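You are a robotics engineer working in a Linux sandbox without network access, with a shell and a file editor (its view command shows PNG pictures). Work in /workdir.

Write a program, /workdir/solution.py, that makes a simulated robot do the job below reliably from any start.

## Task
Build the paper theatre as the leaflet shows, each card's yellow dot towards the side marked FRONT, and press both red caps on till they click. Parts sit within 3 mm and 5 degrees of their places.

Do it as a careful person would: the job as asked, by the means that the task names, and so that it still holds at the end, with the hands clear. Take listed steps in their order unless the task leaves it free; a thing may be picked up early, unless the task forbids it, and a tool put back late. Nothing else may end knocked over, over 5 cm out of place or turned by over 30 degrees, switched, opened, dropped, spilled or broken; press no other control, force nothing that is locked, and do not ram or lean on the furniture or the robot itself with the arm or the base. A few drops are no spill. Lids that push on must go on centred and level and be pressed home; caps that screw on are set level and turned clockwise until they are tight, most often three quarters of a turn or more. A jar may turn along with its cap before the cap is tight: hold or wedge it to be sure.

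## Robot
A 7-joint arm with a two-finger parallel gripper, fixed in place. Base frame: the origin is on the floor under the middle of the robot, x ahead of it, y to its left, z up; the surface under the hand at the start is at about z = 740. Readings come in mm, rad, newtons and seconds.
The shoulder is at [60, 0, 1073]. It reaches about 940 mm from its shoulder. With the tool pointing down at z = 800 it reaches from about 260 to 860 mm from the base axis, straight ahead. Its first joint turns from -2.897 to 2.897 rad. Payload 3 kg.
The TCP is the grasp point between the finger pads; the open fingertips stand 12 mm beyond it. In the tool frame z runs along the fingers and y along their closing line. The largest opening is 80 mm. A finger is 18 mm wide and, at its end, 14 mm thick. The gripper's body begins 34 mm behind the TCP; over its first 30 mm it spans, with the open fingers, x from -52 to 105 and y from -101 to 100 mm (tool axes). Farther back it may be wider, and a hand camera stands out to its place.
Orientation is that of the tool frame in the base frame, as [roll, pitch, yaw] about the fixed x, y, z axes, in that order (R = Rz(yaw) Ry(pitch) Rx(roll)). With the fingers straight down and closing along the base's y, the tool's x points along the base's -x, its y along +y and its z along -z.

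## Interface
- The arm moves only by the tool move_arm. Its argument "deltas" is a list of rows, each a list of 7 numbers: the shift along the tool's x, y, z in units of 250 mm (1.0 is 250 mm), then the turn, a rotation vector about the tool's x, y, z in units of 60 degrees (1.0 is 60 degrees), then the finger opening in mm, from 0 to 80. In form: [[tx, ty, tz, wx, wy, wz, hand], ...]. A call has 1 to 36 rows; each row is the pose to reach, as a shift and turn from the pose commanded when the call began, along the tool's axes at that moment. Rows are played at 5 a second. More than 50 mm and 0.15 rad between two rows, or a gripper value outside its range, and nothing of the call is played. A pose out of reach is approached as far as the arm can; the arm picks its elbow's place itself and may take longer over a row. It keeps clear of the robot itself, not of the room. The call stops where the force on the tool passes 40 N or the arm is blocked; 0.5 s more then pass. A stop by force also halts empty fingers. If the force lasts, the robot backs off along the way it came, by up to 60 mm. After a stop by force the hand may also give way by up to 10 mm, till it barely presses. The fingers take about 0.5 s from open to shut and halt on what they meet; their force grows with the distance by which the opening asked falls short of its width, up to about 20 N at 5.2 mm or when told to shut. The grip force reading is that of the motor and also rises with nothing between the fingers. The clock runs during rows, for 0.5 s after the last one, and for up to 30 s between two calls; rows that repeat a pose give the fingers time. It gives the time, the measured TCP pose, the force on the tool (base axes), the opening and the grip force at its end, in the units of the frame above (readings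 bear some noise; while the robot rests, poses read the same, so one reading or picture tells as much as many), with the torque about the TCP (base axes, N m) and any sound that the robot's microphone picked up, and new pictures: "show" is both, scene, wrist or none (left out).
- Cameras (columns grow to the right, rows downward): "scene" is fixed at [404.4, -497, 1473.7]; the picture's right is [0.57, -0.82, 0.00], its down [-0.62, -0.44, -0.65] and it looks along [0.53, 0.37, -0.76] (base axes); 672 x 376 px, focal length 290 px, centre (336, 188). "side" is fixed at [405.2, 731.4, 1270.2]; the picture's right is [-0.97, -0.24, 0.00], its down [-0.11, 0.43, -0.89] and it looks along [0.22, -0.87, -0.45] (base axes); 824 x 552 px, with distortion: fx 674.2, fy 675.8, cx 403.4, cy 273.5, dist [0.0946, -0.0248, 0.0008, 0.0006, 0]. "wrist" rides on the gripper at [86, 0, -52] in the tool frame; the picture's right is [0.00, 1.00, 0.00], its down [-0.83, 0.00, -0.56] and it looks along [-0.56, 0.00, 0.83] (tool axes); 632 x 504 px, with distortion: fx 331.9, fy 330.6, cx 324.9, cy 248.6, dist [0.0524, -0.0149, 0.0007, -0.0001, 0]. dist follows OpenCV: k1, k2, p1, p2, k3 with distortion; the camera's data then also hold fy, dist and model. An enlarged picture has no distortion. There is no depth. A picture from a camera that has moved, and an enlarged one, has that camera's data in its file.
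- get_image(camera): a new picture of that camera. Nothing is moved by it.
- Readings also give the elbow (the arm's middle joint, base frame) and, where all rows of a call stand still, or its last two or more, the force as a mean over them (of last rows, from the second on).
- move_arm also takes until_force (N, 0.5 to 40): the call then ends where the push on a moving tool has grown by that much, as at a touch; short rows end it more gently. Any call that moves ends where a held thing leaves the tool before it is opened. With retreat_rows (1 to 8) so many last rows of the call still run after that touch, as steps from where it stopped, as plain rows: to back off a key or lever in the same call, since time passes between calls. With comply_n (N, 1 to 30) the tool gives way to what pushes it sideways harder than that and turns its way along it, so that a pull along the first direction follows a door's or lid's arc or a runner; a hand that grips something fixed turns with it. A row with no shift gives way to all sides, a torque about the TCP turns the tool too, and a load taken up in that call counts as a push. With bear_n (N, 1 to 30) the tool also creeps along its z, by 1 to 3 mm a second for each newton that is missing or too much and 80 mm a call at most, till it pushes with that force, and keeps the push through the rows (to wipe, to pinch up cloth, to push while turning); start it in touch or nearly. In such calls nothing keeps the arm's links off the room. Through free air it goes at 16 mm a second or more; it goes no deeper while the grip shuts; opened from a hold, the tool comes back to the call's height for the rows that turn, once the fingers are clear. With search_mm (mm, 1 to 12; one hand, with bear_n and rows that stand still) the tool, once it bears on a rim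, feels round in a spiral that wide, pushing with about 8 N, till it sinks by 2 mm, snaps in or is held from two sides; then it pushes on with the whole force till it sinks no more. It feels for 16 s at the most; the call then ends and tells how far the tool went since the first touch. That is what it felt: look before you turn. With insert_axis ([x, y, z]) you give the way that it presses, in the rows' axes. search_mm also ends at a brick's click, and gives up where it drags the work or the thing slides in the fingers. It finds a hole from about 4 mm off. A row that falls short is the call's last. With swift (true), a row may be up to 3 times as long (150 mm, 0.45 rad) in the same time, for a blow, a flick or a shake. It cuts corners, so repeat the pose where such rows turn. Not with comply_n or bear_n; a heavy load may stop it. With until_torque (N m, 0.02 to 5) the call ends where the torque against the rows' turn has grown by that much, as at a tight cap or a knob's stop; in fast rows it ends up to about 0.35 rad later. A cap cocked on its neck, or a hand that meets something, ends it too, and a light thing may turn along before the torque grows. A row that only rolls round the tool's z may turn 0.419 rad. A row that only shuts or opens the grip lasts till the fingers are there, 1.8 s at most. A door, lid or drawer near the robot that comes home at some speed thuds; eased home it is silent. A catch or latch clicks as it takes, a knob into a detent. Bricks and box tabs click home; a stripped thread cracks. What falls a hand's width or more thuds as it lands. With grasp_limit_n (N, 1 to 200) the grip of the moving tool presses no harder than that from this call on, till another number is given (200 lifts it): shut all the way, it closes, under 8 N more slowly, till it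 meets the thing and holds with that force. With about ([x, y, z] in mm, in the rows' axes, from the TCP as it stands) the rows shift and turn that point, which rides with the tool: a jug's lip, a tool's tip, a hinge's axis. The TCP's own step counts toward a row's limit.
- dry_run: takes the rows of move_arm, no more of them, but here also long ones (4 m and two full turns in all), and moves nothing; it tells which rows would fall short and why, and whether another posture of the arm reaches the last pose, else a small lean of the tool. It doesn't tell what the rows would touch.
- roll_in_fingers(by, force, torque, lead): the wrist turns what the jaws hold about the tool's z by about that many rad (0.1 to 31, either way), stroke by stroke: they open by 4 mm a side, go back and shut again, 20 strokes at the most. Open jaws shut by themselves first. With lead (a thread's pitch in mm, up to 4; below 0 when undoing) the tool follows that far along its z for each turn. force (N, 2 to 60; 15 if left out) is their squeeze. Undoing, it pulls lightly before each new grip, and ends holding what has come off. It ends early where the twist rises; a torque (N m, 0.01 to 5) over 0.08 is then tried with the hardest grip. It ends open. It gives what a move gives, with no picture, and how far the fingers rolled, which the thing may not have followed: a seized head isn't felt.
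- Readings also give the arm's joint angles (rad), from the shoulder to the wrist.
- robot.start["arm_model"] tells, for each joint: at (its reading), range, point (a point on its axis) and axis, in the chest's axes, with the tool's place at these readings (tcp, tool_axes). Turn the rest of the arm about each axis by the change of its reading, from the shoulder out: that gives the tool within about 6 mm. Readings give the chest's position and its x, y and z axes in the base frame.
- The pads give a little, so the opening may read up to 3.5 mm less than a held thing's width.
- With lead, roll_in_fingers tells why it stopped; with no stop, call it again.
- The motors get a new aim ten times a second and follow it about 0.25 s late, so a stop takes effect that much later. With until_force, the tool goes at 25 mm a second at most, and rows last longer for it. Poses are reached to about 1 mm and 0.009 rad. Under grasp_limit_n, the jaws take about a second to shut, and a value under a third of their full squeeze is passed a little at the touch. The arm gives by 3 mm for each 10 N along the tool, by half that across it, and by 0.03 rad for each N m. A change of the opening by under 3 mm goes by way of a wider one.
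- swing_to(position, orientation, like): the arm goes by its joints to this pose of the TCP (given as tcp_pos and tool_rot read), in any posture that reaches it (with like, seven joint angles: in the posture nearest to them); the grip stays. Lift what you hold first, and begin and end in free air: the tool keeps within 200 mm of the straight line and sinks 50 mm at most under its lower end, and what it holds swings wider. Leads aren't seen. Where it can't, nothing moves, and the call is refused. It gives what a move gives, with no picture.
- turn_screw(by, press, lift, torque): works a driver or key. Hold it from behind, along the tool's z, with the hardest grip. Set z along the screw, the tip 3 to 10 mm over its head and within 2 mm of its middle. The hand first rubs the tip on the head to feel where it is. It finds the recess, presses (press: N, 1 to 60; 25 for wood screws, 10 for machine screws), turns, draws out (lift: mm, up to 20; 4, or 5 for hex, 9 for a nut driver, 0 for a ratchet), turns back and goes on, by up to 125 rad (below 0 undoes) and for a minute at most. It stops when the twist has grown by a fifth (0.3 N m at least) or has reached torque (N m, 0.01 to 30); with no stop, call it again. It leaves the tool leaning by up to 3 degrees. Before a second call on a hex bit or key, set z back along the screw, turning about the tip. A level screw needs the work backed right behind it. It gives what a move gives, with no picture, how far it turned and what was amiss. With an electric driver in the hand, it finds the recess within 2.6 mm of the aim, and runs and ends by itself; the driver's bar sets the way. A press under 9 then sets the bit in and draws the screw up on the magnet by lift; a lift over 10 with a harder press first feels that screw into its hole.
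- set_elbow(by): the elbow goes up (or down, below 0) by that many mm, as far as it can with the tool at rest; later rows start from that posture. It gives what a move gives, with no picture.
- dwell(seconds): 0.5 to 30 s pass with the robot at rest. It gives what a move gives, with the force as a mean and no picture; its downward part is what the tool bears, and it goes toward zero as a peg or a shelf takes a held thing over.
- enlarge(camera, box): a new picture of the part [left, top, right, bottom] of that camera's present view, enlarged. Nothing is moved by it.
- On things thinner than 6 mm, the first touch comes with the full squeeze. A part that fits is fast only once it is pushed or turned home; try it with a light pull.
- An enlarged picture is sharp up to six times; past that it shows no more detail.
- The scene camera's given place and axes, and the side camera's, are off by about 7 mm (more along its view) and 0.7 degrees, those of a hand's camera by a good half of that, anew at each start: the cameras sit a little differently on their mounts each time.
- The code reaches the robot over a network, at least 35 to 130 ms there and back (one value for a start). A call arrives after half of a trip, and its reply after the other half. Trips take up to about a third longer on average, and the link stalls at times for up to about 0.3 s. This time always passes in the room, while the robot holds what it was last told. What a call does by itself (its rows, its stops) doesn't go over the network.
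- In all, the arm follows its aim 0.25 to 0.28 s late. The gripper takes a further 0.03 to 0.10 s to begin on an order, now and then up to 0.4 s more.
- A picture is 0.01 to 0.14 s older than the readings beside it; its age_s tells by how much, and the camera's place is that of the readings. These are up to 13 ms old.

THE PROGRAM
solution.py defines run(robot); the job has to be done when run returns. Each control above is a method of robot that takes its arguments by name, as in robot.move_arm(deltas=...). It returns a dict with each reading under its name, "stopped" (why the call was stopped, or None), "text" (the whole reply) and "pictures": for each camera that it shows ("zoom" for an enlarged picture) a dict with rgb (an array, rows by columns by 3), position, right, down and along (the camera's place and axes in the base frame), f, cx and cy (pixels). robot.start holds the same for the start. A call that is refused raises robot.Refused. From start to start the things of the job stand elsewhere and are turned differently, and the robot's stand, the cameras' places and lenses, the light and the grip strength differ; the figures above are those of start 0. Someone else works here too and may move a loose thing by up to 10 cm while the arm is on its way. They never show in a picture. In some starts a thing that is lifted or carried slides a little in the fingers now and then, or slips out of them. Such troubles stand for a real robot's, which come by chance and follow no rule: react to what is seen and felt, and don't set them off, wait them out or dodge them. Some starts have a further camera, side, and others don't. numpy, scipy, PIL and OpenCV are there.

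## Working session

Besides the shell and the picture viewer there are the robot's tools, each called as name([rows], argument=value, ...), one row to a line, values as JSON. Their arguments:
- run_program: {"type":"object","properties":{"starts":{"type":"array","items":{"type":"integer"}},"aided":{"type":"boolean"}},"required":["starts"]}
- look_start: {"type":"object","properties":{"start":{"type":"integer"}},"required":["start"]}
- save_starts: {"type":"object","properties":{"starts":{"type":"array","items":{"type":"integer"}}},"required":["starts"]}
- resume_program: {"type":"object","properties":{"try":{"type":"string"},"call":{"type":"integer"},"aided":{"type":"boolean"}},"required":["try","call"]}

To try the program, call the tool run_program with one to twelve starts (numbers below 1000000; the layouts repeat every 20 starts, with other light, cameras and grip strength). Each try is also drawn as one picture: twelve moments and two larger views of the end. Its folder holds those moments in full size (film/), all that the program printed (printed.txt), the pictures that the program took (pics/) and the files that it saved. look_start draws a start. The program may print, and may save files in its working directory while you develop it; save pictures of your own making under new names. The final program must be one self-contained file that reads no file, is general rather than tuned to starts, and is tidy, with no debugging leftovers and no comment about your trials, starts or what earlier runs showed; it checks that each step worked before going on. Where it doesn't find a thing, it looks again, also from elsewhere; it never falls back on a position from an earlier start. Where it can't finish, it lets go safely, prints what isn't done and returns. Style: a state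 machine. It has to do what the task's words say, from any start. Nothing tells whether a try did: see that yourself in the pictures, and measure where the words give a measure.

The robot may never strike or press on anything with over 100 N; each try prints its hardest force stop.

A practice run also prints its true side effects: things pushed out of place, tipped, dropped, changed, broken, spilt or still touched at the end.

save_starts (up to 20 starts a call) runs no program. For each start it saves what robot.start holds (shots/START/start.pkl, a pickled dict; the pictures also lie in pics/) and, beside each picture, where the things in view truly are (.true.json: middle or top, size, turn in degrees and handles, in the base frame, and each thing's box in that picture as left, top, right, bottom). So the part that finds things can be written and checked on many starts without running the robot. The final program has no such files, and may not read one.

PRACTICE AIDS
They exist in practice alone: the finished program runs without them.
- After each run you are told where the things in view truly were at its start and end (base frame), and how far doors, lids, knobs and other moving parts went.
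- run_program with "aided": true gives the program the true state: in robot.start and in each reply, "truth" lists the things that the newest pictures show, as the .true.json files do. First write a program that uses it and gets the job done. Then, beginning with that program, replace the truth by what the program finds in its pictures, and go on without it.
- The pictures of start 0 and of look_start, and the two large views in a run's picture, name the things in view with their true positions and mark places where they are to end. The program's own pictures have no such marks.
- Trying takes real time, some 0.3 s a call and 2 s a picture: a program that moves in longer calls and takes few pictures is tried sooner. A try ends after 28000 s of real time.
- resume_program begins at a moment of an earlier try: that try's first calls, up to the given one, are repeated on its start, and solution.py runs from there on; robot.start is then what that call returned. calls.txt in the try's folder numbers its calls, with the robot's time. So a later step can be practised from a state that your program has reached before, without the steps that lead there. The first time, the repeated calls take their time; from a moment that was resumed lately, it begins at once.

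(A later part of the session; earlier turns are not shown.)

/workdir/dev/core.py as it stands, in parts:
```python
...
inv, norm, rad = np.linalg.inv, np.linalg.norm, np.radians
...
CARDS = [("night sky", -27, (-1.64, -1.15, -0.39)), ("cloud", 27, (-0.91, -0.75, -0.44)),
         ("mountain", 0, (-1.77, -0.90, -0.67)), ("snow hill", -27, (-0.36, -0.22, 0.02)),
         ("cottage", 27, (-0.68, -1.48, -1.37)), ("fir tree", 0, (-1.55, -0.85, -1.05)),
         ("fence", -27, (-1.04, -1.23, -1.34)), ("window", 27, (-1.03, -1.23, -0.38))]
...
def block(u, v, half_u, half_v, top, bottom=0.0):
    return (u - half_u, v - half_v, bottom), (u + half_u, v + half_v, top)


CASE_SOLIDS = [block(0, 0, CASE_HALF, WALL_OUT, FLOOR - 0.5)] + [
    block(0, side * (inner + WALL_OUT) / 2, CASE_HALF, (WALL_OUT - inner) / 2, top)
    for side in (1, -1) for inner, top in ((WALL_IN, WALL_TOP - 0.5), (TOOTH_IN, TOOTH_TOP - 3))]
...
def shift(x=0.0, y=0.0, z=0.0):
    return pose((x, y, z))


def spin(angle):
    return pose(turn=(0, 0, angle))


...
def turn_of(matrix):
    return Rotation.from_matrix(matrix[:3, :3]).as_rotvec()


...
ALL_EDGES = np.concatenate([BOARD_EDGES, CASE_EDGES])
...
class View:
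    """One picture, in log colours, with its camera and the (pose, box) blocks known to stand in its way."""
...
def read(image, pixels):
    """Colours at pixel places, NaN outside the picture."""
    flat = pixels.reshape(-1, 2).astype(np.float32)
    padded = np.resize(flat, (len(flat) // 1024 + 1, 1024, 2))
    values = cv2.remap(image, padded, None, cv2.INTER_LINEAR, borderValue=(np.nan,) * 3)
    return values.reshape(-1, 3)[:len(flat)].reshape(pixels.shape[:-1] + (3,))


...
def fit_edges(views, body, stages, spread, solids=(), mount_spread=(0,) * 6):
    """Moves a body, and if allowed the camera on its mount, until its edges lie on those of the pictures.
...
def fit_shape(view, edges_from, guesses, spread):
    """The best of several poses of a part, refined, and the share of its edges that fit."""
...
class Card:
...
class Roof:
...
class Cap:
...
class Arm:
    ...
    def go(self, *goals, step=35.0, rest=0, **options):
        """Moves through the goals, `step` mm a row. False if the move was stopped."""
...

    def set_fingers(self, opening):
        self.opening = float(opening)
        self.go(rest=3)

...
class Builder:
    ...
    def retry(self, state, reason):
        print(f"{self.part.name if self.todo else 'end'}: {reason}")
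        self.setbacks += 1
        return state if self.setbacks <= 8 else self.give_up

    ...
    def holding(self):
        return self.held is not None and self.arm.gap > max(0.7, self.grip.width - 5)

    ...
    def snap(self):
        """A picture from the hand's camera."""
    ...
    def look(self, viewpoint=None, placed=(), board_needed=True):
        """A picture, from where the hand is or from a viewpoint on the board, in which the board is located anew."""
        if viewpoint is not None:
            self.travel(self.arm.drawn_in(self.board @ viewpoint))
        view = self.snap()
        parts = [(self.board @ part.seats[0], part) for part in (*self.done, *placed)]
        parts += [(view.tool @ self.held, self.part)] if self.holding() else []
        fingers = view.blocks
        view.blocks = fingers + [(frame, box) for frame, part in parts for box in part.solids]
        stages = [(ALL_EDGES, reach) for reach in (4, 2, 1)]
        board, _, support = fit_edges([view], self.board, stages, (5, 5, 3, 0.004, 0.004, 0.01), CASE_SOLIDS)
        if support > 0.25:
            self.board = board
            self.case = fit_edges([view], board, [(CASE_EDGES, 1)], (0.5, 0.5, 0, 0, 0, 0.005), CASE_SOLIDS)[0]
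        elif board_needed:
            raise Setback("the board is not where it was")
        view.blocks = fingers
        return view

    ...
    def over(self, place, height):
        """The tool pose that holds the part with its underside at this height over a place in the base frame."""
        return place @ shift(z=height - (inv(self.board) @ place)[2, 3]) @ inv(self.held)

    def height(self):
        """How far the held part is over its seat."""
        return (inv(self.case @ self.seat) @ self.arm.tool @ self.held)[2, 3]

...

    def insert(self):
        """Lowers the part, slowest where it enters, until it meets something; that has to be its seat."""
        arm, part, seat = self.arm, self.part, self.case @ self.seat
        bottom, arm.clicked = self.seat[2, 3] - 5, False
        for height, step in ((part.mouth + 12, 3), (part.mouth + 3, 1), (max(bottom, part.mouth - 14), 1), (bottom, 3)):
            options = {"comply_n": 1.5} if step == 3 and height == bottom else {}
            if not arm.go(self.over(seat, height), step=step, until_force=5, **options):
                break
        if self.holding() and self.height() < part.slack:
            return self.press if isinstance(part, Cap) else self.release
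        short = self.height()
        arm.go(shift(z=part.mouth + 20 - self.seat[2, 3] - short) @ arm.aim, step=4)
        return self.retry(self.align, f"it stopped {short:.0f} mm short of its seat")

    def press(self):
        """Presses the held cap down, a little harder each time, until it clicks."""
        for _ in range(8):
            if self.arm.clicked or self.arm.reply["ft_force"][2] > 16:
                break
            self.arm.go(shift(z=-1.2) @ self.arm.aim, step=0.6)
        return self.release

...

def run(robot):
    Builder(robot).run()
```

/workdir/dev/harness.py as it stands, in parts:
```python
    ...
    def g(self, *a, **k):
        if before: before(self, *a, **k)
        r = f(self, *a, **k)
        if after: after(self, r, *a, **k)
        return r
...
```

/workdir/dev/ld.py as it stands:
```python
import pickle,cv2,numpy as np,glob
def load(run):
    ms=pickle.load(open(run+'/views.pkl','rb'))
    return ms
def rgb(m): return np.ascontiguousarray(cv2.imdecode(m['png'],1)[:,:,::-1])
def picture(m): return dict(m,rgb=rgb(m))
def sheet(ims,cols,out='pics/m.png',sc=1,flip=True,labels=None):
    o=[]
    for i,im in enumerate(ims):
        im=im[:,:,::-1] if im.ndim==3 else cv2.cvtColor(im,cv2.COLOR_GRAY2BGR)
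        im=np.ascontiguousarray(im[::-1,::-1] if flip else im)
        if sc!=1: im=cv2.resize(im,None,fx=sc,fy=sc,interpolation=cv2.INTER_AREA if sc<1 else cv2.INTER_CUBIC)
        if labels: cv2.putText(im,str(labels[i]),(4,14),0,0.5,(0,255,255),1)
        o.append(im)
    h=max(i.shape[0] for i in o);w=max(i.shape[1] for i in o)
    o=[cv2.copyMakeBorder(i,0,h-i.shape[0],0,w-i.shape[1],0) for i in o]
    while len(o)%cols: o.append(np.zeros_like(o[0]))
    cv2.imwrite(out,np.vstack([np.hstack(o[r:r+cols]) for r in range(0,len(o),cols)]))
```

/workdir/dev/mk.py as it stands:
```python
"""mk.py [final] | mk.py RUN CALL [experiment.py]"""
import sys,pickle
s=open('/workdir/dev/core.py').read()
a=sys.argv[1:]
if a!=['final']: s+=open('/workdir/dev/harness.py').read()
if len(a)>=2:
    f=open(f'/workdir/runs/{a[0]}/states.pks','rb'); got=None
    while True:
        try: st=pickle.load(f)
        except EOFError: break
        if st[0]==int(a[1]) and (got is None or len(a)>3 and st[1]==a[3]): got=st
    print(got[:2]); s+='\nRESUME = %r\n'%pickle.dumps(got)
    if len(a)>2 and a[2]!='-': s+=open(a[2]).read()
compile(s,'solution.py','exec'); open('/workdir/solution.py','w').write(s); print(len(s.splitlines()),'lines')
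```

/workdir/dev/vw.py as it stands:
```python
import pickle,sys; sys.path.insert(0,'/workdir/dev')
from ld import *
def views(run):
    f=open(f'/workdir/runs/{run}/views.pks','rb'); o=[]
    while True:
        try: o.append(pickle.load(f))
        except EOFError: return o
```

View /workdir/pics/m.png

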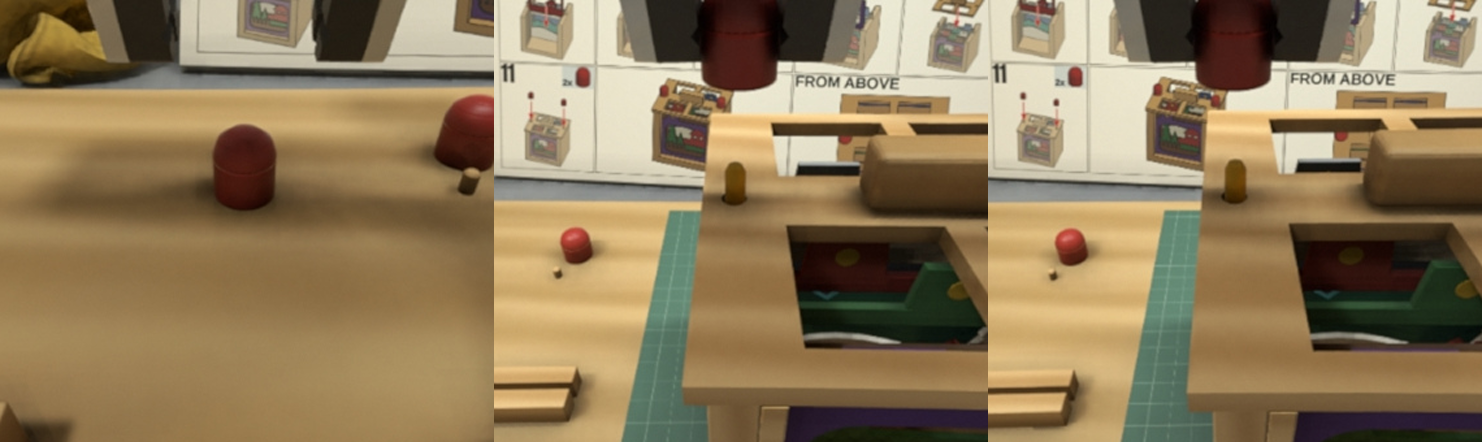

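```bash
cd /workdir; grep -B1 "== align left cap" runs/024_start17/log.txt | head -2;  grep -B1 "== align left cap" runs/024_start4/log.txt | head -2
cat > dev/x_cap.py <<'E'

def _true_offset(b):
    b.snap(); t=_last["truth"]
    case=[x for x in t if x["name"]=="theatre case"][0]; cap=min([x for x in t if "cap" in x["name"]],key=lambda x:norm(np.array(x["centre"])-b.arm.tool[:3,3]))
    d=spin(-np.arctan2(b.board[1,0],b.board[0,0]))[:3,:3]@(np.array(cap["centre"])-case["centre"])
    return d+(0,-b.seat[1,3],68.5-10)      # cap's underside relative to pin axis, z over board
def experiment(b):
    a=b.arm; r=b.robot; R=b.board.copy(); R[:3,3]=0
    def rel(d): return shift(*R[:3,:3]@d)
    a.go(b.over(b.case@b.seat,150),step=4)
    for mode in ("plain","comply","search"):
        for du,dv in ((1.0,0),(1.6,0),(2.2,0),(0,-2.2),(-2.8,0)) if mode!="search" else ((2.8,0),(-2.5,2.5),(0,-4)):
            for k in range(3):
                o=_true_offset(b); e=np.array((du,dv,140))-o
                if norm(e[:2])<0.3 and abs(e[2])<1: break
                a.aim=a.tool; a.go(rel(e)@a.tool,step=0.7)
            top=a.tool.copy(); a.aim=a.tool
            if mode=="search":
                a.go(shift(z=-12)@a.aim,step=1,until_force=3)
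                t0=a.reply["time_s"]
                a.go(rest=10,bear_n=5,search_mm=5,insert_axis=(a.tool[:3,:3].T@(0,0,-1)).tolist()); print("   ",a.reply["time_s"]-t0,a.reply["stopped"],a.reply["text"][-250:].replace("\n"," | ") if 0 else "", a.clicked)
                a.aim=a.tool
            else: a.go(shift(z=-12)@a.aim,step=1,until_force=5,**({"comply_n":1} if mode=="comply" else {}))
            print(mode,"from",o,"moved",R[:3,:3].T@(a.tool[:3,3]-top[:3,3]),"F",a.reply["ft_force"],"now",_true_offset(b),bool(a.reply["stopped"]))
            a.aim=a.tool; a.go(shift(z=top[2,3]-a.tool[2,3]+1)@a.tool,step=1.5)
    a.go(shift(z=40)@a.aim,step=5)
E
python dev/mk.py 024_start17 $(grep -A1 "== align left cap" runs/024_start17/log.txt | grep -o "call [0-9]*" | head -1 | cut -c6-) dev/x_cap.py; grep -m2 -B1 -A1 "== align left cap" runs/024_start17/log.txt | cut -c1-80
```

```text
   call 211
== align left cap t 461.9 cpu 8
   call 220
== align left cap t 471.6 cpu 8
   call 211
== align left cap t 461.9 cpu 8
    go [ -2.4  61.2 179.1] err [ 1.3  0.2  0.4  0.2 -0.  -0.3] gap 17.1 22.7 F [
--
   call 219
== align left cap t 472.6 cpu 8
    go [ -1.5  60.4 179.4] err [-0.  -0.6 -0.8 -0.3 -0.2 -0.2] gap 17.1 21.7 F [Traceback (most recent call last):
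  File "/workdir/dev/mk.py", line 11, in <module>
    if st[0]==int(a[1]) and (got is None or len(a)>3 and st[1]==a[3]): got=st
              ~~~^^^^^^
ValueError: invalid literal for int() with base 10: 'dev/x_cap.py'
```

```bash
cd /workdir; python dev/mk.py 024_start17 211 dev/x_cap.py
```

```text
(211, 'align')
1130 lines
```

resume_program(try="runs/024_start17", call=211, aided=true)

```text
start 17: the program ran to its end; ended at 616 s after 110 calls; force stops 0; side effects: theatre cap is still touched; picture: runs/025_start17/film.png
truly, at the start (base frame, mm): window card middle [294.0, 747.0, 801.0], turned -45.0 degrees; fence card middle [331.0, 593.0, 801.0], turned -45.0 degrees; fir tree card middle [564.0, 359.0, 801.0], turned -45.0 degrees; cottage card middle [624.0, 419.0, 801.0], turned -45.0 degrees; snow hill card middle [235.0, 688.0, 801.0], turned -45.0 degrees; mountain card middle [391.0, 653.0, 801.0], turned -45.0 degrees; cloud card middle [660.0, 264.0, 801.0], turned -45.0 degrees; night sky card middle [720.0, 324.0, 801.0], turned -45.0 degrees; theatre roof middle [714.0, 460.0, 761.0], turned -45.0 degrees; pin cap middle [398.0, 759.0, 759.0], turned 135.0 degrees; pin cap middle [462.0, 721.0, 759.0], turned 1.0 degrees; theatre case middle [501.0, 529.0, 817.0], turned -45.0 degrees; paper theatre board middle [522.0, 550.0, 751.0], turned -45.0 degrees
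truly, at the end (base frame, mm): window card middle [468.0, 496.0, 815.0], turned -45.0 degrees; fence card middle [477.0, 506.0, 815.0], turned -45.0 degrees; fir tree card middle [487.0, 515.0, 815.0], turned -45.0 degrees; cottage card middle [495.0, 525.0, 815.0], turned -45.0 degrees; snow hill card middle [504.0, 534.0, 815.0], turned -45.0 degrees; mountain card middle [513.0, 543.0, 815.0], turned -45.0 degrees; cloud card middle [523.0, 552.0, 815.0], turned -45.0 degrees; night sky card middle [532.0, 561.0, 815.0], turned -45.0 degrees; theatre roof middle [500.0, 529.0, 881.0], turned -45.0 degrees; pin cap middle [457.0, 572.0, 941.0], turned 135.0 degrees; pin cap middle [462.0, 721.0, 759.0], turned 1.0 degrees; theatre case middle [500.0, 529.0, 817.0], turned -45.0 degrees; paper theatre board middle [522.0, 550.0, 751.0], turned -45.0 degrees; paper theatre leaflet middle [670.0, 770.0, 873.0], turned -50.0 degrees; yellow baby t-shirt middle [433.0, 967.0, 771.0], its own corners (two of the hem, then the upper outer ends) [[404.0, 896.0, 741.0], [439.0, 950.0, 742.0], [520.0, 983.0, 746.0], [344.0, 1000.0, 741.0]], the middle of its top edge [448.0, 1057.0, 749.0], 23% lying open
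plain from [ -0.7  -0.9 140.5] moved [ 1.3 -0.8 -2.8] F [-0.1, 0.6, 1.1] now [  2.9  -0.2 137.5] False
plain from [  1.5  -0.2 140.5] moved [ -0.2   0.1 -12. ] F [1.2, -2.9, 2.1] now [  0.8   0.5 128.5] False
plain from [  2.9  -0.2 139.5] moved [ 0.9 -0.1 -3.3] F [0.0, -0.1, 1.1] now [  2.2  -0.9 137.5] False
plain from [  0.   -1.6 140.5] moved [ 0.2 -0.1 -2.8] F [0.5, 0.1, -0.1] now [  0.   -3.  137.5] False
plain from [ -2.8  -0.2 140.5] moved [  1.2  -0.5 -12. ] F [1.5, 2.2, 0.3] now [ -1.4  -0.2 127.5] False
comply from [  0.8   0.5 139.5] moved [ 0.1 -0.4 -2.4] F [0.0, -0.1, 1.3] now [  1.5  -0.2 137.5] False
comply from [  1.5  -0.2 140.5] moved [ 0.   0.6 -3. ] F [-0.5, -1.0, -0.2] now [  1.5   1.2 137.5] False
comply from [  1.5   1.2 138.5] moved [ 0.  -0.3 -2.1] F [0.5, -0.9, 1.7] now [  2.9  -0.2 137.5] False
comply from [  2.2  -2.3 140.5] moved [-0.4 -0.4 -2.2] F [0.4, -0.4, 1.1] now [ -1.4  -1.6 137.5] False
comply from [ -2.8  -0.2 139.5] moved [ 0.3 -0.  -2.1] F [-0.3, 0.2, 0.7] now [ -2.1   0.5 137.5] False
    4.7000000000000455 stopped in row 10: it sank and bears again, or is held from two sides; the commanded pose is now the measured one  True
search from [  2.9  -0.2 140.5] moved [ -2.7   0.1 -13.6] F [-0.1, 0.2, 1.1] now [  0.   -0.2 127.5] False
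    6.0 stopped in row 10: it sank and bears again, or is held from two sides; the commanded pose is now the measured one  True
search from [ -2.1   1.9 140.5] moved [  3.3  -2.6 -10.8] F [-0.2, 0.7, 0.4] now [ -0.7   0.5 128.5] False
    5.900000000000091 stopped in row 10: it sank and bears again, or is held from two sides; the commanded pose is now the measured one  True
search from [  0.   -4.4 139.5] moved [ -0.3   4.  -12.8] F [-0.5, 0.0, -0.1] now [  0.   -0.2 128.5] False
```

```bash
cd /workdir
cat > dev/t_anchor.py <<'E'
import sys; sys.path.insert(0,'/workdir/dev')
from vw import *
from core import *
np.set_printoptions(precision=1,suppress=True,linewidth=200)
def six(D): return np.r_[D[:3,3],np.degrees(turn_of(D))]
def mkview(m):
    v=View(picture(m)); v.tool,v.gap=m['tool'],m['gap']; v.camera=v.tool@m['mount']
    v.blocks=[(v.tool,block(0,s*(v.gap/2+17),9,17,11,-70)) for s in (1,-1)]; return v
if __name__=='__main__':
  parts=[Card(s,*c) for s,c in enumerate(CARDS)]+[Roof()]
  for run in sys.argv[1:]:
    ms=views(run); print(run)
    B=[m for m in ms if m['part']=='left cap'][0]['B']
    for m in [m for m in ms if m['tag']=='align' and 'cap' in m['part']][:3]:
        v=mkview(m); f=v.blocks+[(v.tool@m['held'],Cap.solids[0])]
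        v.blocks=f+[(B@p.seats[0],b) for p in parts for b in p.solids]
        st=[(ALL_EDGES,r) for r in (4,2,1)]; o=[]
        for sp in ((5,5,3,.004,.004,.01),(1,1,.3,.001,.001,.004),(.5,.5,.15,.0005,.0005,.002)):
            b,_,s=fit_edges([v],B,st,sp,CASE_SOLIDS); o.append(six(inv(B)@b)[[0,1,2,5]])
        v.blocks=f; R=B@Roof.seats[0]
        r,s=fit_shape(v,roof_edges,[R@shift(u,w) for u in (-2,-1,0,1,2) for w in (-2,-1,0,1,2)],(2,2,1,.002,.002,.01))
        print(' ',*o,'roof',six(inv(R)@r),'%.2f'%s)
E
python dev/t_anchor.py 024_start17 024_start4 020_start14 020_start18 020_start2 019_start0
```

```text
024_start17
  [ 1.4  0.5 -1.2 -0.1] [ 0.3  0.3  0.  -0.2] [ 0.3  0.3  0.  -0.1] roof [-1.2  0.4  0.1  0.1 -0.1 -0.2] 0.94
  [ 2.1  0.5 -1.4 -0. ] [ 0.4  0.3  0.  -0.1] [ 0.3  0.3  0.  -0.1] roof [-1.1  0.5  0.5  0.  -0.1 -0. ] 0.94
  [ 1.2  0.5 -1.2 -0.1] [-0.   0.2 -0.  -0.1] [ 0.   0.2 -0.  -0.1] roof [-1.2  0.4  0.4  0.  -0.1 -0.1] 0.95
024_start4
  [0.1 0.1 0.2 0. ] [0.  0.1 0.2 0. ] [ 0.   0.1  0.1 -0. ] roof [-0.5  0.2  0.1  0.  -0.  -0.3] 0.95
  [-0.2 -0.   0.6  0. ] [-0.2  0.   0.3  0. ] [-0.1  0.   0.1  0. ] roof [-0.6  0.2  0.4  0.1 -0.1 -0.2] 0.75
020_start14
  [-0.2 -0.4 -0.2  0. ] [-0.2 -0.3  0.  -0. ] [-0.1 -0.3  0.  -0. ] roof [-1.2  0.1  0.1  0.  -0.1 -0.2] 0.82
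  [ 0.1 -0.1 -0.   0.1] [ 0.2 -0.1  0.1  0.1] [ 0.2 -0.1  0.1  0.1] roof [-1.   0.4  0.2  0.  -0.1 -0.1] 0.82
  [-0. -0. -0.  0.] [ 0.  -0.   0.1  0. ] [ 0.  -0.   0.1  0. ] roof [-1.5  0.4  0.1  0.  -0.1  0.1] 0.84
020_start18
  [-0.1  0.3 -0.2  0. ] [-0.1  0.2 -0.   0. ] [-0.1  0.2 -0.   0. ] roof [ 0.  -0.3 -0.1  0.  -0.1  0.5] 0.84
  [-0.8 -0.   0.2  0.1] [-0.8 -0.1  0.2  0.1] [-0.3 -0.1  0.   0.1] roof [-0.6 -0.2  0.  -0.  -0.1  0.6] 0.94
020_start2
  [-2.3 -0.2  1.1 -0. ] [-0.3 -0.   0.3 -0. ] [-0.3  0.   0.1 -0. ] roof [-0.4 -0.1  0.6  0.1 -0.1 -0.2] 0.96
  [-0.6 -0.2  0.3  0. ] [-0.6 -0.2  0.2  0. ] [-0.6 -0.2  0.1  0. ] roof [-1.1  0.2  0.3  0.  -0.1  0.1] 0.88
019_start0
  [-0.4 -0.3  0.2  0. ] [-0.4 -0.3  0.1  0.1] [-0.4 -0.3  0.   0.1] roof [-0.5 -0.3  0.3 -0.  -0.   0.4] 0.84
  [-0.8 -0.1  0.2 -0. ] [-0.7 -0.1  0.2 -0. ] [-0.5 -0.2  0.1 -0. ] roof [-1.1  0.   0.2 -0.  -0.1  0.5] 0.90
```

```bash
cd /workdir; python - <<'E'
s=open('dev/core.py').read()
def rep(a,b):
    global s
    assert s.count(a)==1,(a,s.count(a)); s=s.replace(a,b)
def between(a,b,new):
    global s
    i=s.index(a); j=s.index(b,i); s=s[:i]+new+s[j:]
rep("(5, 5, 3, 0.004, 0.004, 0.01)","(1, 1, 0.3, 0.001, 0.001, 0.004)")
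between("    def insert(self):","    def press(self):",'''    def insert(self):
        """Lowers the part, slowest where it enters, until it meets something; that has to be its seat."""
        arm, part, seat = self.arm, self.part, self.case @ self.seat
        bottom, arm.clicked = self.seat[2, 3] - 5, False
        entered = max(bottom, part.mouth - 14)
        free = (arm.go(self.over(seat, part.mouth + 12), step=3, until_force=5)
                and arm.go(self.over(seat, entered), step=1, until_force=5))
        if free and entered > bottom:
            arm.go(self.over(seat, bottom), step=3, until_force=5, comply_n=1.5)
        if isinstance(part, Cap) and self.holding() and part.slack < self.height() < 17:
            arm.feel_for_hole()
        short = self.height()
        if self.holding() and short < part.slack:
            return self.press if isinstance(part, Cap) else self.release
        arm.go(shift(z=part.mouth + 20 - self.seat[2, 3] - short) @ arm.aim, step=4)
        return self.retry(self.align, f"it stopped {short:.0f} mm short of its seat")

''')
rep('''    def set_fingers(self, opening):''','''    def feel_for_hole(self):
        """Feels round, pushing down, until what is held sinks."""
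        self.go(rest=10, bear_n=5, search_mm=5, insert_axis=(-self.aim[2, :3]).tolist())
        self.aim = self.tool

    def set_fingers(self, opening):''')
open('dev/core.py','w').write(s)
open('solution.py','w').write('''
def run(robot):
    o=[]
    for n in (5,1,1):
        r=robot.move_arm(deltas=[[0,0,0,0,0,0,0]]*n); o.append((r["finger_gap"],r["grip_force"]))
    open("gap.txt","w").write(str(o)+" open %s side %s"%(robot.start["finger_gap"],"side" in robot.start["pictures"]))
''')
E
```

```text
(no output)
```

run_program(starts=[4,17,15,16], aided=true)

```text
start 4: the program ran to its end; ended at 3 s after 3 calls; force stops 0; side effects: none; picture: runs/026_start4/film.png
truly, at the start (base frame, mm): window card middle [636.0, 170.0, 801.0], turned -90.0 degrees; fence card middle [553.0, 35.0, 801.0], turned -90.0 degrees; fir tree card middle [553.0, -295.0, 801.0], turned -90.0 degrees; cottage card middle [638.0, -295.0, 801.0], turned -90.0 degrees; snow hill card middle [553.0, 170.0, 801.0], turned -90.0 degrees; mountain card middle [638.0, 35.0, 801.0], turned -90.0 degrees; cloud card middle [553.0, -430.0, 801.0], turned -90.0 degrees; night sky card middle [638.0, -430.0, 801.0], turned -90.0 degrees; theatre roof middle [714.0, -412.0, 761.0], turned 93.0 degrees; pin cap middle [718.0, 105.0, 759.0], turned 90.0 degrees; pin cap middle [718.0, 40.0, 759.0], turned 90.0 degrees; theatre case middle [628.0, -130.0, 817.0], turned -90.0 degrees
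truly, at the end (base frame, mm): window card middle [636.0, 170.0, 801.0], turned -90.0 degrees; fence card middle [553.0, 35.0, 801.0], turned -90.0 degrees; fir tree card middle [553.0, -295.0, 801.0], turned -90.0 degrees; cottage card middle [638.0, -295.0, 801.0], turned -90.0 degrees; snow hill card middle [553.0, 170.0, 801.0], turned -90.0 degrees; mountain card middle [638.0, 35.0, 801.0], turned -90.0 degrees; cloud card middle [553.0, -430.0, 801.0], turned -90.0 degrees; night sky card middle [638.0, -430.0, 801.0], turned -90.0 degrees; theatre roof middle [714.0, -412.0, 761.0], turned 93.0 degrees; pin cap middle [718.0, 105.0, 759.0], turned 90.0 degrees; pin cap middle [718.0, 40.0, 759.0], turned 90.0 degrees; theatre case middle [628.0, -130.0, 817.0], turned -90.0 degrees

start 17: the program ran to its end; ended at 4 s after 3 calls; force stops 0; side effects: none; picture: runs/026_start17/film.png
truly, at the start (base frame, mm): window card middle [294.0, 747.0, 801.0], turned -45.0 degrees; fence card middle [331.0, 593.0, 801.0], turned -45.0 degrees; fir tree card middle [564.0, 359.0, 801.0], turned -45.0 degrees; cottage card middle [624.0, 419.0, 801.0], turned -45.0 degrees; snow hill card middle [235.0, 688.0, 801.0], turned -45.0 degrees; mountain card middle [391.0, 653.0, 801.0], turned -45.0 degrees; cloud card middle [660.0, 264.0, 801.0], turned -45.0 degrees; night sky card middle [720.0, 324.0, 801.0], turned -45.0 degrees; theatre roof middle [714.0, 460.0, 761.0], turned -45.0 degrees; pin cap middle [398.0, 759.0, 759.0], turned 135.0 degrees; pin cap middle [462.0, 721.0, 759.0], turned 1.0 degrees; theatre case middle [501.0, 529.0, 817.0], turned -45.0 degrees; paper theatre board middle [522.0, 550.0, 751.0], turned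 -45.0 degrees
truly, at the end (base frame, mm): window card middle [294.0, 747.0, 801.0], turned -45.0 degrees; fence card middle [331.0, 593.0, 801.0], turned -45.0 degrees; fir tree card middle [564.0, 359.0, 801.0], turned -45.0 degrees; cottage card middle [624.0, 419.0, 801.0], turned -45.0 degrees; snow hill card middle [235.0, 688.0, 801.0], turned -45.0 degrees; mountain card middle [391.0, 653.0, 801.0], turned -45.0 degrees; cloud card middle [660.0, 264.0, 801.0], turned -45.0 degrees; night sky card middle [720.0, 324.0, 801.0], turned -45.0 degrees; theatre roof middle [714.0, 460.0, 761.0], turned -45.0 degrees; pin cap middle [398.0, 759.0, 759.0], turned 135.0 degrees; pin cap middle [462.0, 721.0, 759.0], turned 1.0 degrees; theatre case middle [501.0, 529.0, 817.0], turned -45.0 degrees; paper theatre board middle [522.0, 550.0, 751.0], turned -45.0 degrees

start 15: the program ran to its end; ended at 4 s after 3 calls; force stops 0; side effects: none; picture: runs/026_start15/film.png
truly, at the start (base frame, mm): window card middle [636.0, 220.0, 801.0], turned -90.0 degrees; fence card middle [553.0, 85.0, 801.0], turned -90.0 degrees; fir tree card middle [553.0, -245.0, 801.0], turned -90.0 degrees; cottage card middle [638.0, -245.0, 801.0], turned -90.0 degrees; snow hill card middle [553.0, 220.0, 801.0], turned -90.0 degrees; mountain card middle [638.0, 85.0, 801.0], turned -90.0 degrees; cloud card middle [553.0, -380.0, 801.0], turned -90.0 degrees; night sky card middle [638.0, -380.0, 801.0], turned -90.0 degrees; theatre roof middle [730.0, -280.0, 761.0], turned -90.0 degrees; pin cap middle [732.0, 142.0, 759.0], turned -142.0 degrees; pin cap middle [718.0, 90.0, 759.0], turned 90.0 degrees
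truly, at the end (base frame, mm): window card middle [636.0, 220.0, 801.0], turned -90.0 degrees; fence card middle [553.0, 85.0, 801.0], turned -90.0 degrees; fir tree card middle [553.0, -245.0, 801.0], turned -90.0 degrees; cottage card middle [638.0, -245.0, 801.0], turned -90.0 degrees; snow hill card middle [553.0, 220.0, 801.0], turned -90.0 degrees; mountain card middle [638.0, 85.0, 801.0], turned -90.0 degrees; cloud card middle [553.0, -380.0, 801.0], turned -90.0 degrees; night sky card middle [638.0, -380.0, 801.0], turned -90.0 degrees; theatre roof middle [730.0, -280.0, 761.0], turned -90.0 degrees; pin cap middle [732.0, 142.0, 759.0], turned -142.0 degrees; pin cap middle [718.0, 90.0, 759.0], turned 90.0 degrees

start 16: the program ran to its end; ended at 4 s after 3 calls; force stops 0; side effects: none; picture: runs/026_start16/film.png
truly, at the start (base frame, mm): window card middle [636.0, 170.0, 801.0], turned -90.0 degrees; fence card middle [553.0, 35.0, 801.0], turned -90.0 degrees; fir tree card middle [553.0, -295.0, 801.0], turned -90.0 degrees; cottage card middle [638.0, -295.0, 801.0], turned -90.0 degrees; snow hill card middle [553.0, 170.0, 801.0], turned -90.0 degrees; mountain card middle [638.0, 35.0, 801.0], turned -90.0 degrees; cloud card middle [553.0, -430.0, 801.0], turned -90.0 degrees; night sky card middle [638.0, -430.0, 801.0], turned -90.0 degrees; theatre roof middle [730.0, -330.0, 761.0], turned -90.0 degrees; pin cap middle [718.0, 105.0, 759.0], turned 90.0 degrees; pin cap middle [732.0, 65.0, 759.0], turned 100.0 degrees; theatre case middle [628.0, -130.0, 817.0], turned -90.0 degrees; paper theatre board middle [658.0, -130.0, 751.0], turned -90.0 degrees
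truly, at the end (base frame, mm): window card middle [636.0, 170.0, 801.0], turned -90.0 degrees; fence card middle [553.0, 35.0, 801.0], turned -90.0 degrees; fir tree card middle [553.0, -295.0, 801.0], turned -90.0 degrees; cottage card middle [638.0, -295.0, 801.0], turned -90.0 degrees; snow hill card middle [553.0, 170.0, 801.0], turned -90.0 degrees; mountain card middle [638.0, 35.0, 801.0], turned -90.0 degrees; cloud card middle [553.0, -430.0, 801.0], turned -90.0 degrees; night sky card middle [638.0, -430.0, 801.0], turned -90.0 degrees; theatre roof middle [730.0, -330.0, 761.0], turned -90.0 degrees; pin cap middle [718.0, 105.0, 759.0], turned 90.0 degrees; pin cap middle [732.0, 65.0, 759.0], turned 100.0 degrees; theatre case middle [628.0, -130.0, 817.0], turned -90.0 degrees; paper theatre board middle [658.0, -130.0, 751.0], turned -90.0 degrees
```

```bash
cd /workdir; for d in runs/026_*; do echo $d $(cat $d/gap.txt); done; python - <<'E'
import sys; sys.path.insert(0,'/workdir/dev')
from vw import *
for d in sorted(glob.glob('runs/01[45]_*')):
    ms=load(d); g=[m.get('gap') for m in ms if m.get('gap') is not None and m['gap']<4]
    print(d,g[:12])
E
python dev/mk.py
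```

```text
runs/026_start15 [(0.0, 24.6), (0.0, 24.7), (0.0, 24.4)] open 80.1 side True
runs/026_start16 [(0.0, 34.4), (0.0, 34.2), (0.0, 33.8)] open 80.2 side True
runs/026_start17 [(0.0, 17.1), (0.0, 16.7), (0.0, 18.2)] open 80.2 side True
runs/026_start4 [(0.0, 25.9), (0.0, 25.8), (0.0, 26.0)] open 80.0 side True
runs/014_start1 [1.7, 1.7, 1.7, 1.6, 1.6, 1.6, 1.5, 1.5, 1.5, 1.8, 1.8, 1.8]
runs/014_start2 [1.8, 1.8, 1.7, 1.8, 1.8, 1.8, 2.0, 2.0, 2.0, 1.8, 1.8, 1.8]
runs/014_start4 [1.7, 1.7, 1.7, 1.9, 1.9, 1.9, 1.6, 1.6, 1.6, 1.6, 1.6, 1.6]
runs/015_start10 [1.7, 1.7, 1.7, 1.7, 1.7, 1.7, 1.9, 1.9, 1.9, 1.5, 1.5, 1.5]
runs/015_start11 [1.4, 1.4, 1.4, 1.7, 1.7, 1.7, 1.5, 1.5, 1.5, 1.7, 1.7, 1.7]
runs/015_start12 [1.5, 1.5, 1.5, 1.6, 1.6, 1.6, 1.9, 1.9, 1.9, 1.3, 1.3, 1.3]
runs/015_start14 [2.1, 2.1, 2.1, 1.6, 1.6, 1.6, 1.7, 1.7, 1.7, 2.1, 2.1, 2.1]
runs/015_start17 [1.8, 1.8, 1.8, 1.9, 1.9, 1.9, 1.7, 1.7, 1.7, 1.7, 1.7, 1.7]
runs/015_start19 [1.9, 1.9, 1.9, 1.8, 1.8, 1.8, 1.9, 1.9, 1.9, 2.1, 2.1, 2.1]
runs/015_start3 [1.5, 1.5, 1.5, 1.6, 1.6, 1.6, 1.5, 1.5, 1.5, 1.8, 1.8, 1.8]
runs/015_start5 [1.8, 1.8, 1.8, 1.8, 1.8, 1.8, 2.0, 2.0, 2.0, 1.6, 1.6, 1.6]
runs/015_start6 [1.8, 1.8, 1.8, 2.0, 2.0, 2.0, 1.9, 1.9, 1.9, 2.1, 2.1, 2.1]
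runs/015_start7 [2.1, 2.1, 2.1, 1.9, 1.4, 1.4, 1.6, 1.6, 1.6, 1.9, 1.9, 1.9]
runs/015_start8 [1.8, 1.8, 1.8, 1.5, 1.5, 1.5, 1.9, 1.9, 1.9, 1.4, 1.4, 1.4]
runs/015_start9 [1.3, 1.3, 1.3, 1.9, 1.9, 1.9, 1.7, 1.7, 1.7, 1.5, 1.5, 1.5]
1110 lines
```

```bash
cd /workdir; sed -i 's/self.arm.gap > max(0.7,/self.arm.gap > max(0.5,/' dev/core.py; python dev/mk.py
```

```text
1110 lines
```

run_program(starts=[37,34,21,23,25,26,27,29], aided=true)

```text
start 37: the program ran to its end; ended at 509 s after 233 calls; force stops 0; side effects: none; picture: runs/027_start37/film.png
truly, at the start (base frame, mm): window card middle [294.0, 747.0, 801.0], turned -45.0 degrees; fence card middle [331.0, 593.0, 801.0], turned -45.0 degrees; fir tree card middle [564.0, 359.0, 801.0], turned -45.0 degrees; cottage card middle [624.0, 419.0, 801.0], turned -45.0 degrees; snow hill card middle [235.0, 688.0, 801.0], turned -45.0 degrees; mountain card middle [391.0, 653.0, 801.0], turned -45.0 degrees; cloud card middle [660.0, 264.0, 801.0], turned -45.0 degrees; night sky card middle [720.0, 324.0, 801.0], turned -45.0 degrees; theatre roof middle [714.0, 460.0, 761.0], turned -45.0 degrees; pin cap middle [398.0, 759.0, 759.0], turned 135.0 degrees; pin cap middle [462.0, 721.0, 759.0], turned 1.0 degrees; theatre case middle [501.0, 529.0, 817.0], turned -45.0 degrees
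truly, at the end (base frame, mm): window card middle [468.0, 497.0, 815.0], turned -45.0 degrees; fence card middle [477.0, 506.0, 815.0], turned -45.0 degrees; fir tree card middle [487.0, 516.0, 815.0], turned -45.0 degrees; cottage card middle [495.0, 525.0, 815.0], turned -45.0 degrees; snow hill card middle [505.0, 534.0, 815.0], turned -45.0 degrees; mountain card middle [514.0, 543.0, 815.0], turned -45.0 degrees; cloud card middle [523.0, 552.0, 815.0], turned -45.0 degrees; night sky card middle [533.0, 561.0, 815.0], turned -46.0 degrees; theatre roof middle [500.0, 530.0, 881.0], turned -45.0 degrees; pin cap middle [458.0, 572.0, 886.0], turned 135.0 degrees; pin cap middle [543.0, 486.0, 886.0], turned 31.0 degrees; theatre case middle [500.0, 529.0, 817.0], turned -45.0 degrees; paper theatre board middle [522.0, 550.0, 751.0], turned -45.0 degrees; paper theatre leaflet middle [670.0, 770.0, 873.0], turned -50.0 degrees
the theatre is built

start 34: the program ran to its end; ended at 532 s after 239 calls; force stops 0; side effects: none; picture: runs/027_start34/film.png
truly, at the start (base frame, mm): window card middle [436.0, 605.0, 801.0], turned -45.0 degrees; fence card middle [472.0, 451.0, 801.0], turned -45.0 degrees; fir tree card middle [706.0, 218.0, 801.0], turned -45.0 degrees; cottage card middle [766.0, 278.0, 801.0], turned -45.0 degrees; snow hill card middle [377.0, 547.0, 801.0], turned -45.0 degrees; mountain card middle [532.0, 511.0, 801.0], turned -45.0 degrees; cloud card middle [801.0, 122.0, 801.0], turned -45.0 degrees; night sky card middle [861.0, 182.0, 801.0], turned -45.0 degrees; theatre roof middle [856.0, 318.0, 761.0], turned -45.0 degrees; pin cap middle [556.0, 614.0, 759.0], turned 171.0 degrees; pin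 cap middle [585.0, 571.0, 759.0], turned 135.0 degrees
truly, at the end (base frame, mm): window card middle [610.0, 355.0, 815.0], turned -45.0 degrees; fence card middle [619.0, 364.0, 815.0], turned -45.0 degrees; fir tree card middle [628.0, 373.0, 815.0], turned -45.0 degrees; cottage card middle [637.0, 382.0, 815.0], turned -45.0 degrees; snow hill card middle [647.0, 391.0, 815.0], turned -45.0 degrees; mountain card middle [656.0, 401.0, 815.0], turned -45.0 degrees; cloud card middle [665.0, 410.0, 815.0], turned -45.0 degrees; night sky card middle [673.0, 420.0, 815.0], turned -45.0 degrees; theatre roof middle [643.0, 387.0, 881.0], turned -45.0 degrees; pin cap middle [685.0, 344.0, 886.0], turned 173.0 degrees; pin cap middle [599.0, 430.0, 886.0], turned 134.0 degrees; theatre case middle [642.0, 387.0, 817.0], turned -45.0 degrees; paper theatre board middle [663.0, 408.0, 751.0], turned -45.0 degrees; paper theatre leaflet middle [879.0, 570.0, 873.0], turned -47.0 degrees
the theatre is built

start 21: the program ran to its end; ended at 496 s after 237 calls; force stops 0; side effects: none; picture: runs/027_start21/film.png
truly, at the start (base frame, mm): window card middle [636.0, 220.0, 801.0], turned -90.0 degrees; fence card middle [553.0, 85.0, 801.0], turned -90.0 degrees; fir tree card middle [553.0, -245.0, 801.0], turned -90.0 degrees; cottage card middle [638.0, -245.0, 801.0], turned -90.0 degrees; snow hill card middle [553.0, 220.0, 801.0], turned -90.0 degrees; mountain card middle [638.0, 85.0, 801.0], turned -90.0 degrees; cloud card middle [553.0, -380.0, 801.0], turned -90.0 degrees; night sky card middle [638.0, -380.0, 801.0], turned -90.0 degrees; theatre roof middle [730.0, -280.0, 761.0], turned -90.0 degrees; pin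 cap middle [718.0, 155.0, 759.0], turned 90.0 degrees; pin cap middle [735.0, 78.0, 759.0], turned 72.0 degrees; theatre case middle [628.0, -80.0, 817.0], turned -90.0 degrees; paper theatre board middle [658.0, -80.0, 751.0], turned -90.0 degrees
truly, at the end (base frame, mm): window card middle [583.0, -80.0, 815.0], turned -90.0 degrees; fence card middle [596.0, -80.0, 815.0], turned -90.0 degrees; fir tree card middle [609.0, -80.0, 815.0], turned -90.0 degrees; cottage card middle [622.0, -80.0, 815.0], turned -90.0 degrees; snow hill card middle [635.0, -80.0, 815.0], turned -90.0 degrees; mountain card middle [648.0, -79.0, 815.0], turned -90.0 degrees; cloud card middle [661.0, -80.0, 815.0], turned -90.0 degrees; night sky card middle [674.0, -80.0, 815.0], turned -90.0 degrees; theatre roof middle [628.0, -80.0, 881.0], turned -90.0 degrees; pin cap middle [629.0, -141.0, 886.0], turned 90.0 degrees; pin cap middle [628.0, -19.0, 886.0], turned 72.0 degrees; theatre case middle [628.0, -80.0, 817.0], turned -90.0 degrees; paper theatre board middle [658.0, -80.0, 751.0], turned -90.0 degrees; paper theatre leaflet middle [925.0, -119.0, 873.0], turned -87.0 degrees
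the theatre is built

start 23: the program ran to its end; ended at 513 s after 237 calls; force stops 0; side effects: none; picture: runs/027_start23/film.png
truly, at the start (base frame, mm): window card middle [294.0, 676.0, 801.0], turned -45.0 degrees; fence card middle [331.0, 522.0, 801.0], turned -45.0 degrees; fir tree card middle [564.0, 288.0, 801.0], turned -45.0 degrees; cottage card middle [624.0, 349.0, 801.0], turned -45.0 degrees; snow hill card middle [235.0, 617.0, 801.0], turned -45.0 degrees; mountain card middle [391.0, 582.0, 801.0], turned -45.0 degrees; cloud card middle [660.0, 193.0, 801.0], turned -45.0 degrees; night sky card middle [720.0, 253.0, 801.0], turned -45.0 degrees; theatre roof middle [714.0, 389.0, 761.0], turned -45.0 degrees; pin cap middle [398.0, 688.0, 759.0], turned 135.0 degrees; pin cap middle [438.0, 665.0, 759.0], turned -161.0 degrees; theatre case middle [501.0, 458.0, 817.0], turned -45.0 degrees
truly, at the end (base frame, mm): window card middle [469.0, 426.0, 815.0], turned -45.0 degrees; fence card middle [478.0, 436.0, 815.0], turned -45.0 degrees; fir tree card middle [487.0, 445.0, 815.0], turned -45.0 degrees; cottage card middle [496.0, 454.0, 815.0], turned -45.0 degrees; snow hill card middle [506.0, 463.0, 815.0], turned -45.0 degrees; mountain card middle [514.0, 473.0, 815.0], turned -45.0 degrees; cloud card middle [523.0, 482.0, 815.0], turned -45.0 degrees; night sky card middle [533.0, 491.0, 815.0], turned -45.0 degrees; theatre roof middle [501.0, 459.0, 881.0], turned -45.0 degrees; pin cap middle [458.0, 502.0, 886.0], turned 108.0 degrees; pin cap middle [544.0, 416.0, 886.0], turned -161.0 degrees; theatre case middle [501.0, 459.0, 817.0], turned -45.0 degrees; paper theatre board middle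 [522.0, 479.0, 751.0], turned -45.0 degrees; paper theatre leaflet middle [714.0, 631.0, 873.0], turned -46.0 degrees
the theatre is built

start 25: the program ran to its end; ended at 495 s after 235 calls; force stops 0; side effects: none; picture: runs/027_start25/film.png
truly, at the start (base frame, mm): window card middle [636.0, 170.0, 801.0], turned -90.0 degrees; fence card middle [553.0, 35.0, 801.0], turned -90.0 degrees; fir tree card middle [553.0, -295.0, 801.0], turned -90.0 degrees; cottage card middle [638.0, -295.0, 801.0], turned -90.0 degrees; snow hill card middle [553.0, 170.0, 801.0], turned -90.0 degrees; mountain card middle [638.0, 35.0, 801.0], turned -90.0 degrees; cloud card middle [553.0, -430.0, 801.0], turned -90.0 degrees; night sky card middle [638.0, -430.0, 801.0], turned -90.0 degrees; theatre roof middle [730.0, -330.0, 761.0], turned -90.0 degrees; pin cap middle [732.0, 103.0, 759.0], turned 75.0 degrees; pin cap middle [718.0, 40.0, 759.0], turned 90.0 degrees; theatre case middle [628.0, -130.0, 817.0], turned -90.0 degrees
truly, at the end (base frame, mm): window card middle [583.0, -130.0, 815.0], turned -90.0 degrees; fence card middle [596.0, -130.0, 815.0], turned -90.0 degrees; fir tree card middle [609.0, -130.0, 815.0], turned -90.0 degrees; cottage card middle [622.0, -130.0, 815.0], turned -90.0 degrees; snow hill card middle [635.0, -130.0, 815.0], turned -90.0 degrees; mountain card middle [648.0, -129.0, 815.0], turned -90.0 degrees; cloud card middle [661.0, -129.0, 815.0], turned -90.0 degrees; night sky card middle [674.0, -130.0, 815.0], turned -90.0 degrees; theatre roof middle [629.0, -129.0, 881.0], turned -90.0 degrees; pin cap middle [628.0, -69.0, 886.0], turned 74.0 degrees; pin cap middle [629.0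, -190.0, 886.0], turned 90.0 degrees; theatre case middle [628.0, -130.0, 817.0], turned -90.0 degrees; paper theatre board middle [658.0, -130.0, 751.0], turned -90.0 degrees; paper theatre leaflet middle [912.0, -114.0, 873.0], turned -91.0 degrees
the theatre is built

start 26: the program ran to its end; ended at 152 s after 70 calls; force stops 0; side effects: none; picture: runs/027_start26/film.png
truly, at the start (base frame, mm): window card middle [636.0, 120.0, 801.0], turned -90.0 degrees; fence card middle [553.0, -15.0, 801.0], turned -90.0 degrees; fir tree card middle [553.0, -345.0, 801.0], turned -90.0 degrees; cottage card middle [638.0, -345.0, 801.0], turned -90.0 degrees; snow hill card middle [553.0, 120.0, 801.0], turned -90.0 degrees; mountain card middle [638.0, -15.0, 801.0], turned -90.0 degrees; cloud card middle [553.0, -480.0, 801.0], turned -90.0 degrees; night sky card middle [638.0, -480.0, 801.0], turned -90.0 degrees; theatre roof middle [721.0, -350.0, 761.0], turned -90.0 degrees; pin cap middle [718.0, 55.0, 759.0], turned 90.0 degrees; pin cap middle [718.0, -10.0, 759.0], turned 90.0 degrees
truly, at the end (base frame, mm): window card middle [636.0, 120.0, 801.0], turned -90.0 degrees; fence card middle [553.0, -15.0, 801.0], turned -90.0 degrees; fir tree card middle [553.0, -345.0, 801.0], turned -90.0 degrees; cottage card middle [638.0, -345.0, 801.0], turned -90.0 degrees; snow hill card middle [553.0, 120.0, 801.0], turned -90.0 degrees; mountain card middle [638.0, -15.0, 801.0], turned -90.0 degrees; cloud card middle [553.0, -480.0, 801.0], turned -90.0 degrees; night sky card middle [674.0, -179.0, 815.0], turned -90.0 degrees; theatre roof middle [721.0, -350.0, 761.0], turned -90.0 degrees; pin cap middle [718.0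, 55.0, 759.0], turned 90.0 degrees; pin cap middle [718.0, -10.0, 759.0], turned 90.0 degrees; theatre case middle [628.0, -180.0, 817.0], turned -90.0 degrees; yellow baby t-shirt middle [890.0, 178.0, 771.0], its own corners (two of the hem, then the upper outer ends) [[819.0, 148.0, 741.0], [882.0, 162.0, 742.0], [963.0, 128.0, 746.0], [850.0, 264.0, 741.0]], the middle of its top edge [964.0, 231.0, 749.0], 23% lying open; paper theatre leaflet middle [907.0, -182.0, 873.0], turned -88.0 degrees; paper theatre board middle [658.0, -180.0, 751.0], turned -90.0 degrees
night sky card: it is not in its place
night sky card: it was not found
night sky card: it was not found
not done: night sky card, cloud card, mountain card, snow hill card, cottage card, fir tree card, fence card, window card, roof, left cap, right cap

start 27: the program ran to its end; ended at 521 s after 246 calls; force stops 0; side effects: none; picture: runs/027_start27/film.png
truly, at the start (base frame, mm): window card middle [330.0, 641.0, 801.0], turned -45.0 degrees; fence card middle [366.0, 486.0, 801.0], turned -45.0 degrees; fir tree card middle [600.0, 253.0, 801.0], turned -45.0 degrees; cottage card middle [660.0, 313.0, 801.0], turned -45.0 degrees; snow hill card middle [271.0, 582.0, 801.0], turned -45.0 degrees; mountain card middle [426.0, 547.0, 801.0], turned -45.0 degrees; cloud card middle [695.0, 158.0, 801.0], turned -45.0 degrees; night sky card middle [755.0, 218.0, 801.0], turned -45.0 degrees; theatre roof middle [750.0, 354.0, 761.0], turned -45.0 degrees; pin cap middle [433.0, 653.0, 759.0], turned 135.0 degrees; pin cap middle [451.0, 608.0, 759.0], turned -67.0 degrees
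truly, at the end (base frame, mm): window card middle [504.0, 391.0, 815.0], turned -45.0 degrees; fence card middle [513.0, 400.0, 815.0], turned -45.0 degrees; fir tree card middle [523.0, 409.0, 815.0], turned -45.0 degrees; cottage card middle [532.0, 418.0, 815.0], turned -45.0 degrees; snow hill card middle [541.0, 428.0, 815.0], turned -45.0 degrees; mountain card middle [550.0, 437.0, 815.0], turned -45.0 degrees; cloud card middle [559.0, 446.0, 815.0], turned -45.0 degrees; night sky card middle [568.0, 455.0, 815.0], turned -45.0 degrees; theatre roof middle [536.0, 424.0, 881.0], turned -45.0 degrees; pin cap middle [493.0, 466.0, 886.0], turned 136.0 degrees; pin cap middle [579.0, 380.0, 886.0], turned -66.0 degrees; theatre case middle [536.0, 423.0, 817.0], turned -45.0 degrees; paper theatre board middle [557.0, 444.0, 751.0], turned -45.0 degrees; paper theatre leaflet middle [765.0, 614.0, 873.0], turned -48.0 degrees
cottage card: it stopped 39 mm short of its seat
the theatre is built

start 29: the program ran to its end; ended at 520 s after 241 calls; force stops 0; side effects: none; picture: runs/027_start29/film.png
truly, at the start (base frame, mm): window card middle [330.0, 641.0, 801.0], turned -45.0 degrees; fence card middle [366.0, 486.0, 801.0], turned -45.0 degrees; fir tree card middle [600.0, 253.0, 801.0], turned -45.0 degrees; cottage card middle [660.0, 313.0, 801.0], turned -45.0 degrees; snow hill card middle [271.0, 582.0, 801.0], turned -45.0 degrees; mountain card middle [426.0, 547.0, 801.0], turned -45.0 degrees; cloud card middle [695.0, 158.0, 801.0], turned -45.0 degrees; night sky card middle [755.0, 218.0, 801.0], turned -45.0 degrees; theatre roof middle [750.0, 354.0, 761.0], turned -45.0 degrees; pin cap middle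 [433.0, 653.0, 759.0], turned 135.0 degrees; pin cap middle [479.0, 607.0, 759.0], turned 135.0 degrees
truly, at the end (base frame, mm): window card middle [504.0, 389.0, 815.0], turned -45.0 degrees; fence card middle [513.0, 399.0, 815.0], turned -45.0 degrees; fir tree card middle [522.0, 408.0, 815.0], turned -45.0 degrees; cottage card middle [531.0, 417.0, 815.0], turned -45.0 degrees; snow hill card middle [540.0, 426.0, 815.0], turned -45.0 degrees; mountain card middle [549.0, 436.0, 815.0], turned -45.0 degrees; cloud card middle [558.0, 445.0, 815.0], turned -45.0 degrees; night sky card middle [568.0, 454.0, 815.0], turned -45.0 degrees; theatre roof middle [536.0, 422.0, 881.0], turned -45.0 degrees; pin cap middle [493.0, 465.0, 886.0], turned 135.0 degrees; pin cap middle [579.0, 379.0, 886.0], turned 134.0 degrees; theatre case middle [536.0, 422.0, 817.0], turned -45.0 degrees; paper theatre board middle [557.0, 444.0, 751.0], turned -45.0 degrees; paper theatre leaflet middle [731.0, 657.0, 873.0], turned -45.0 degrees
the theatre is built
```

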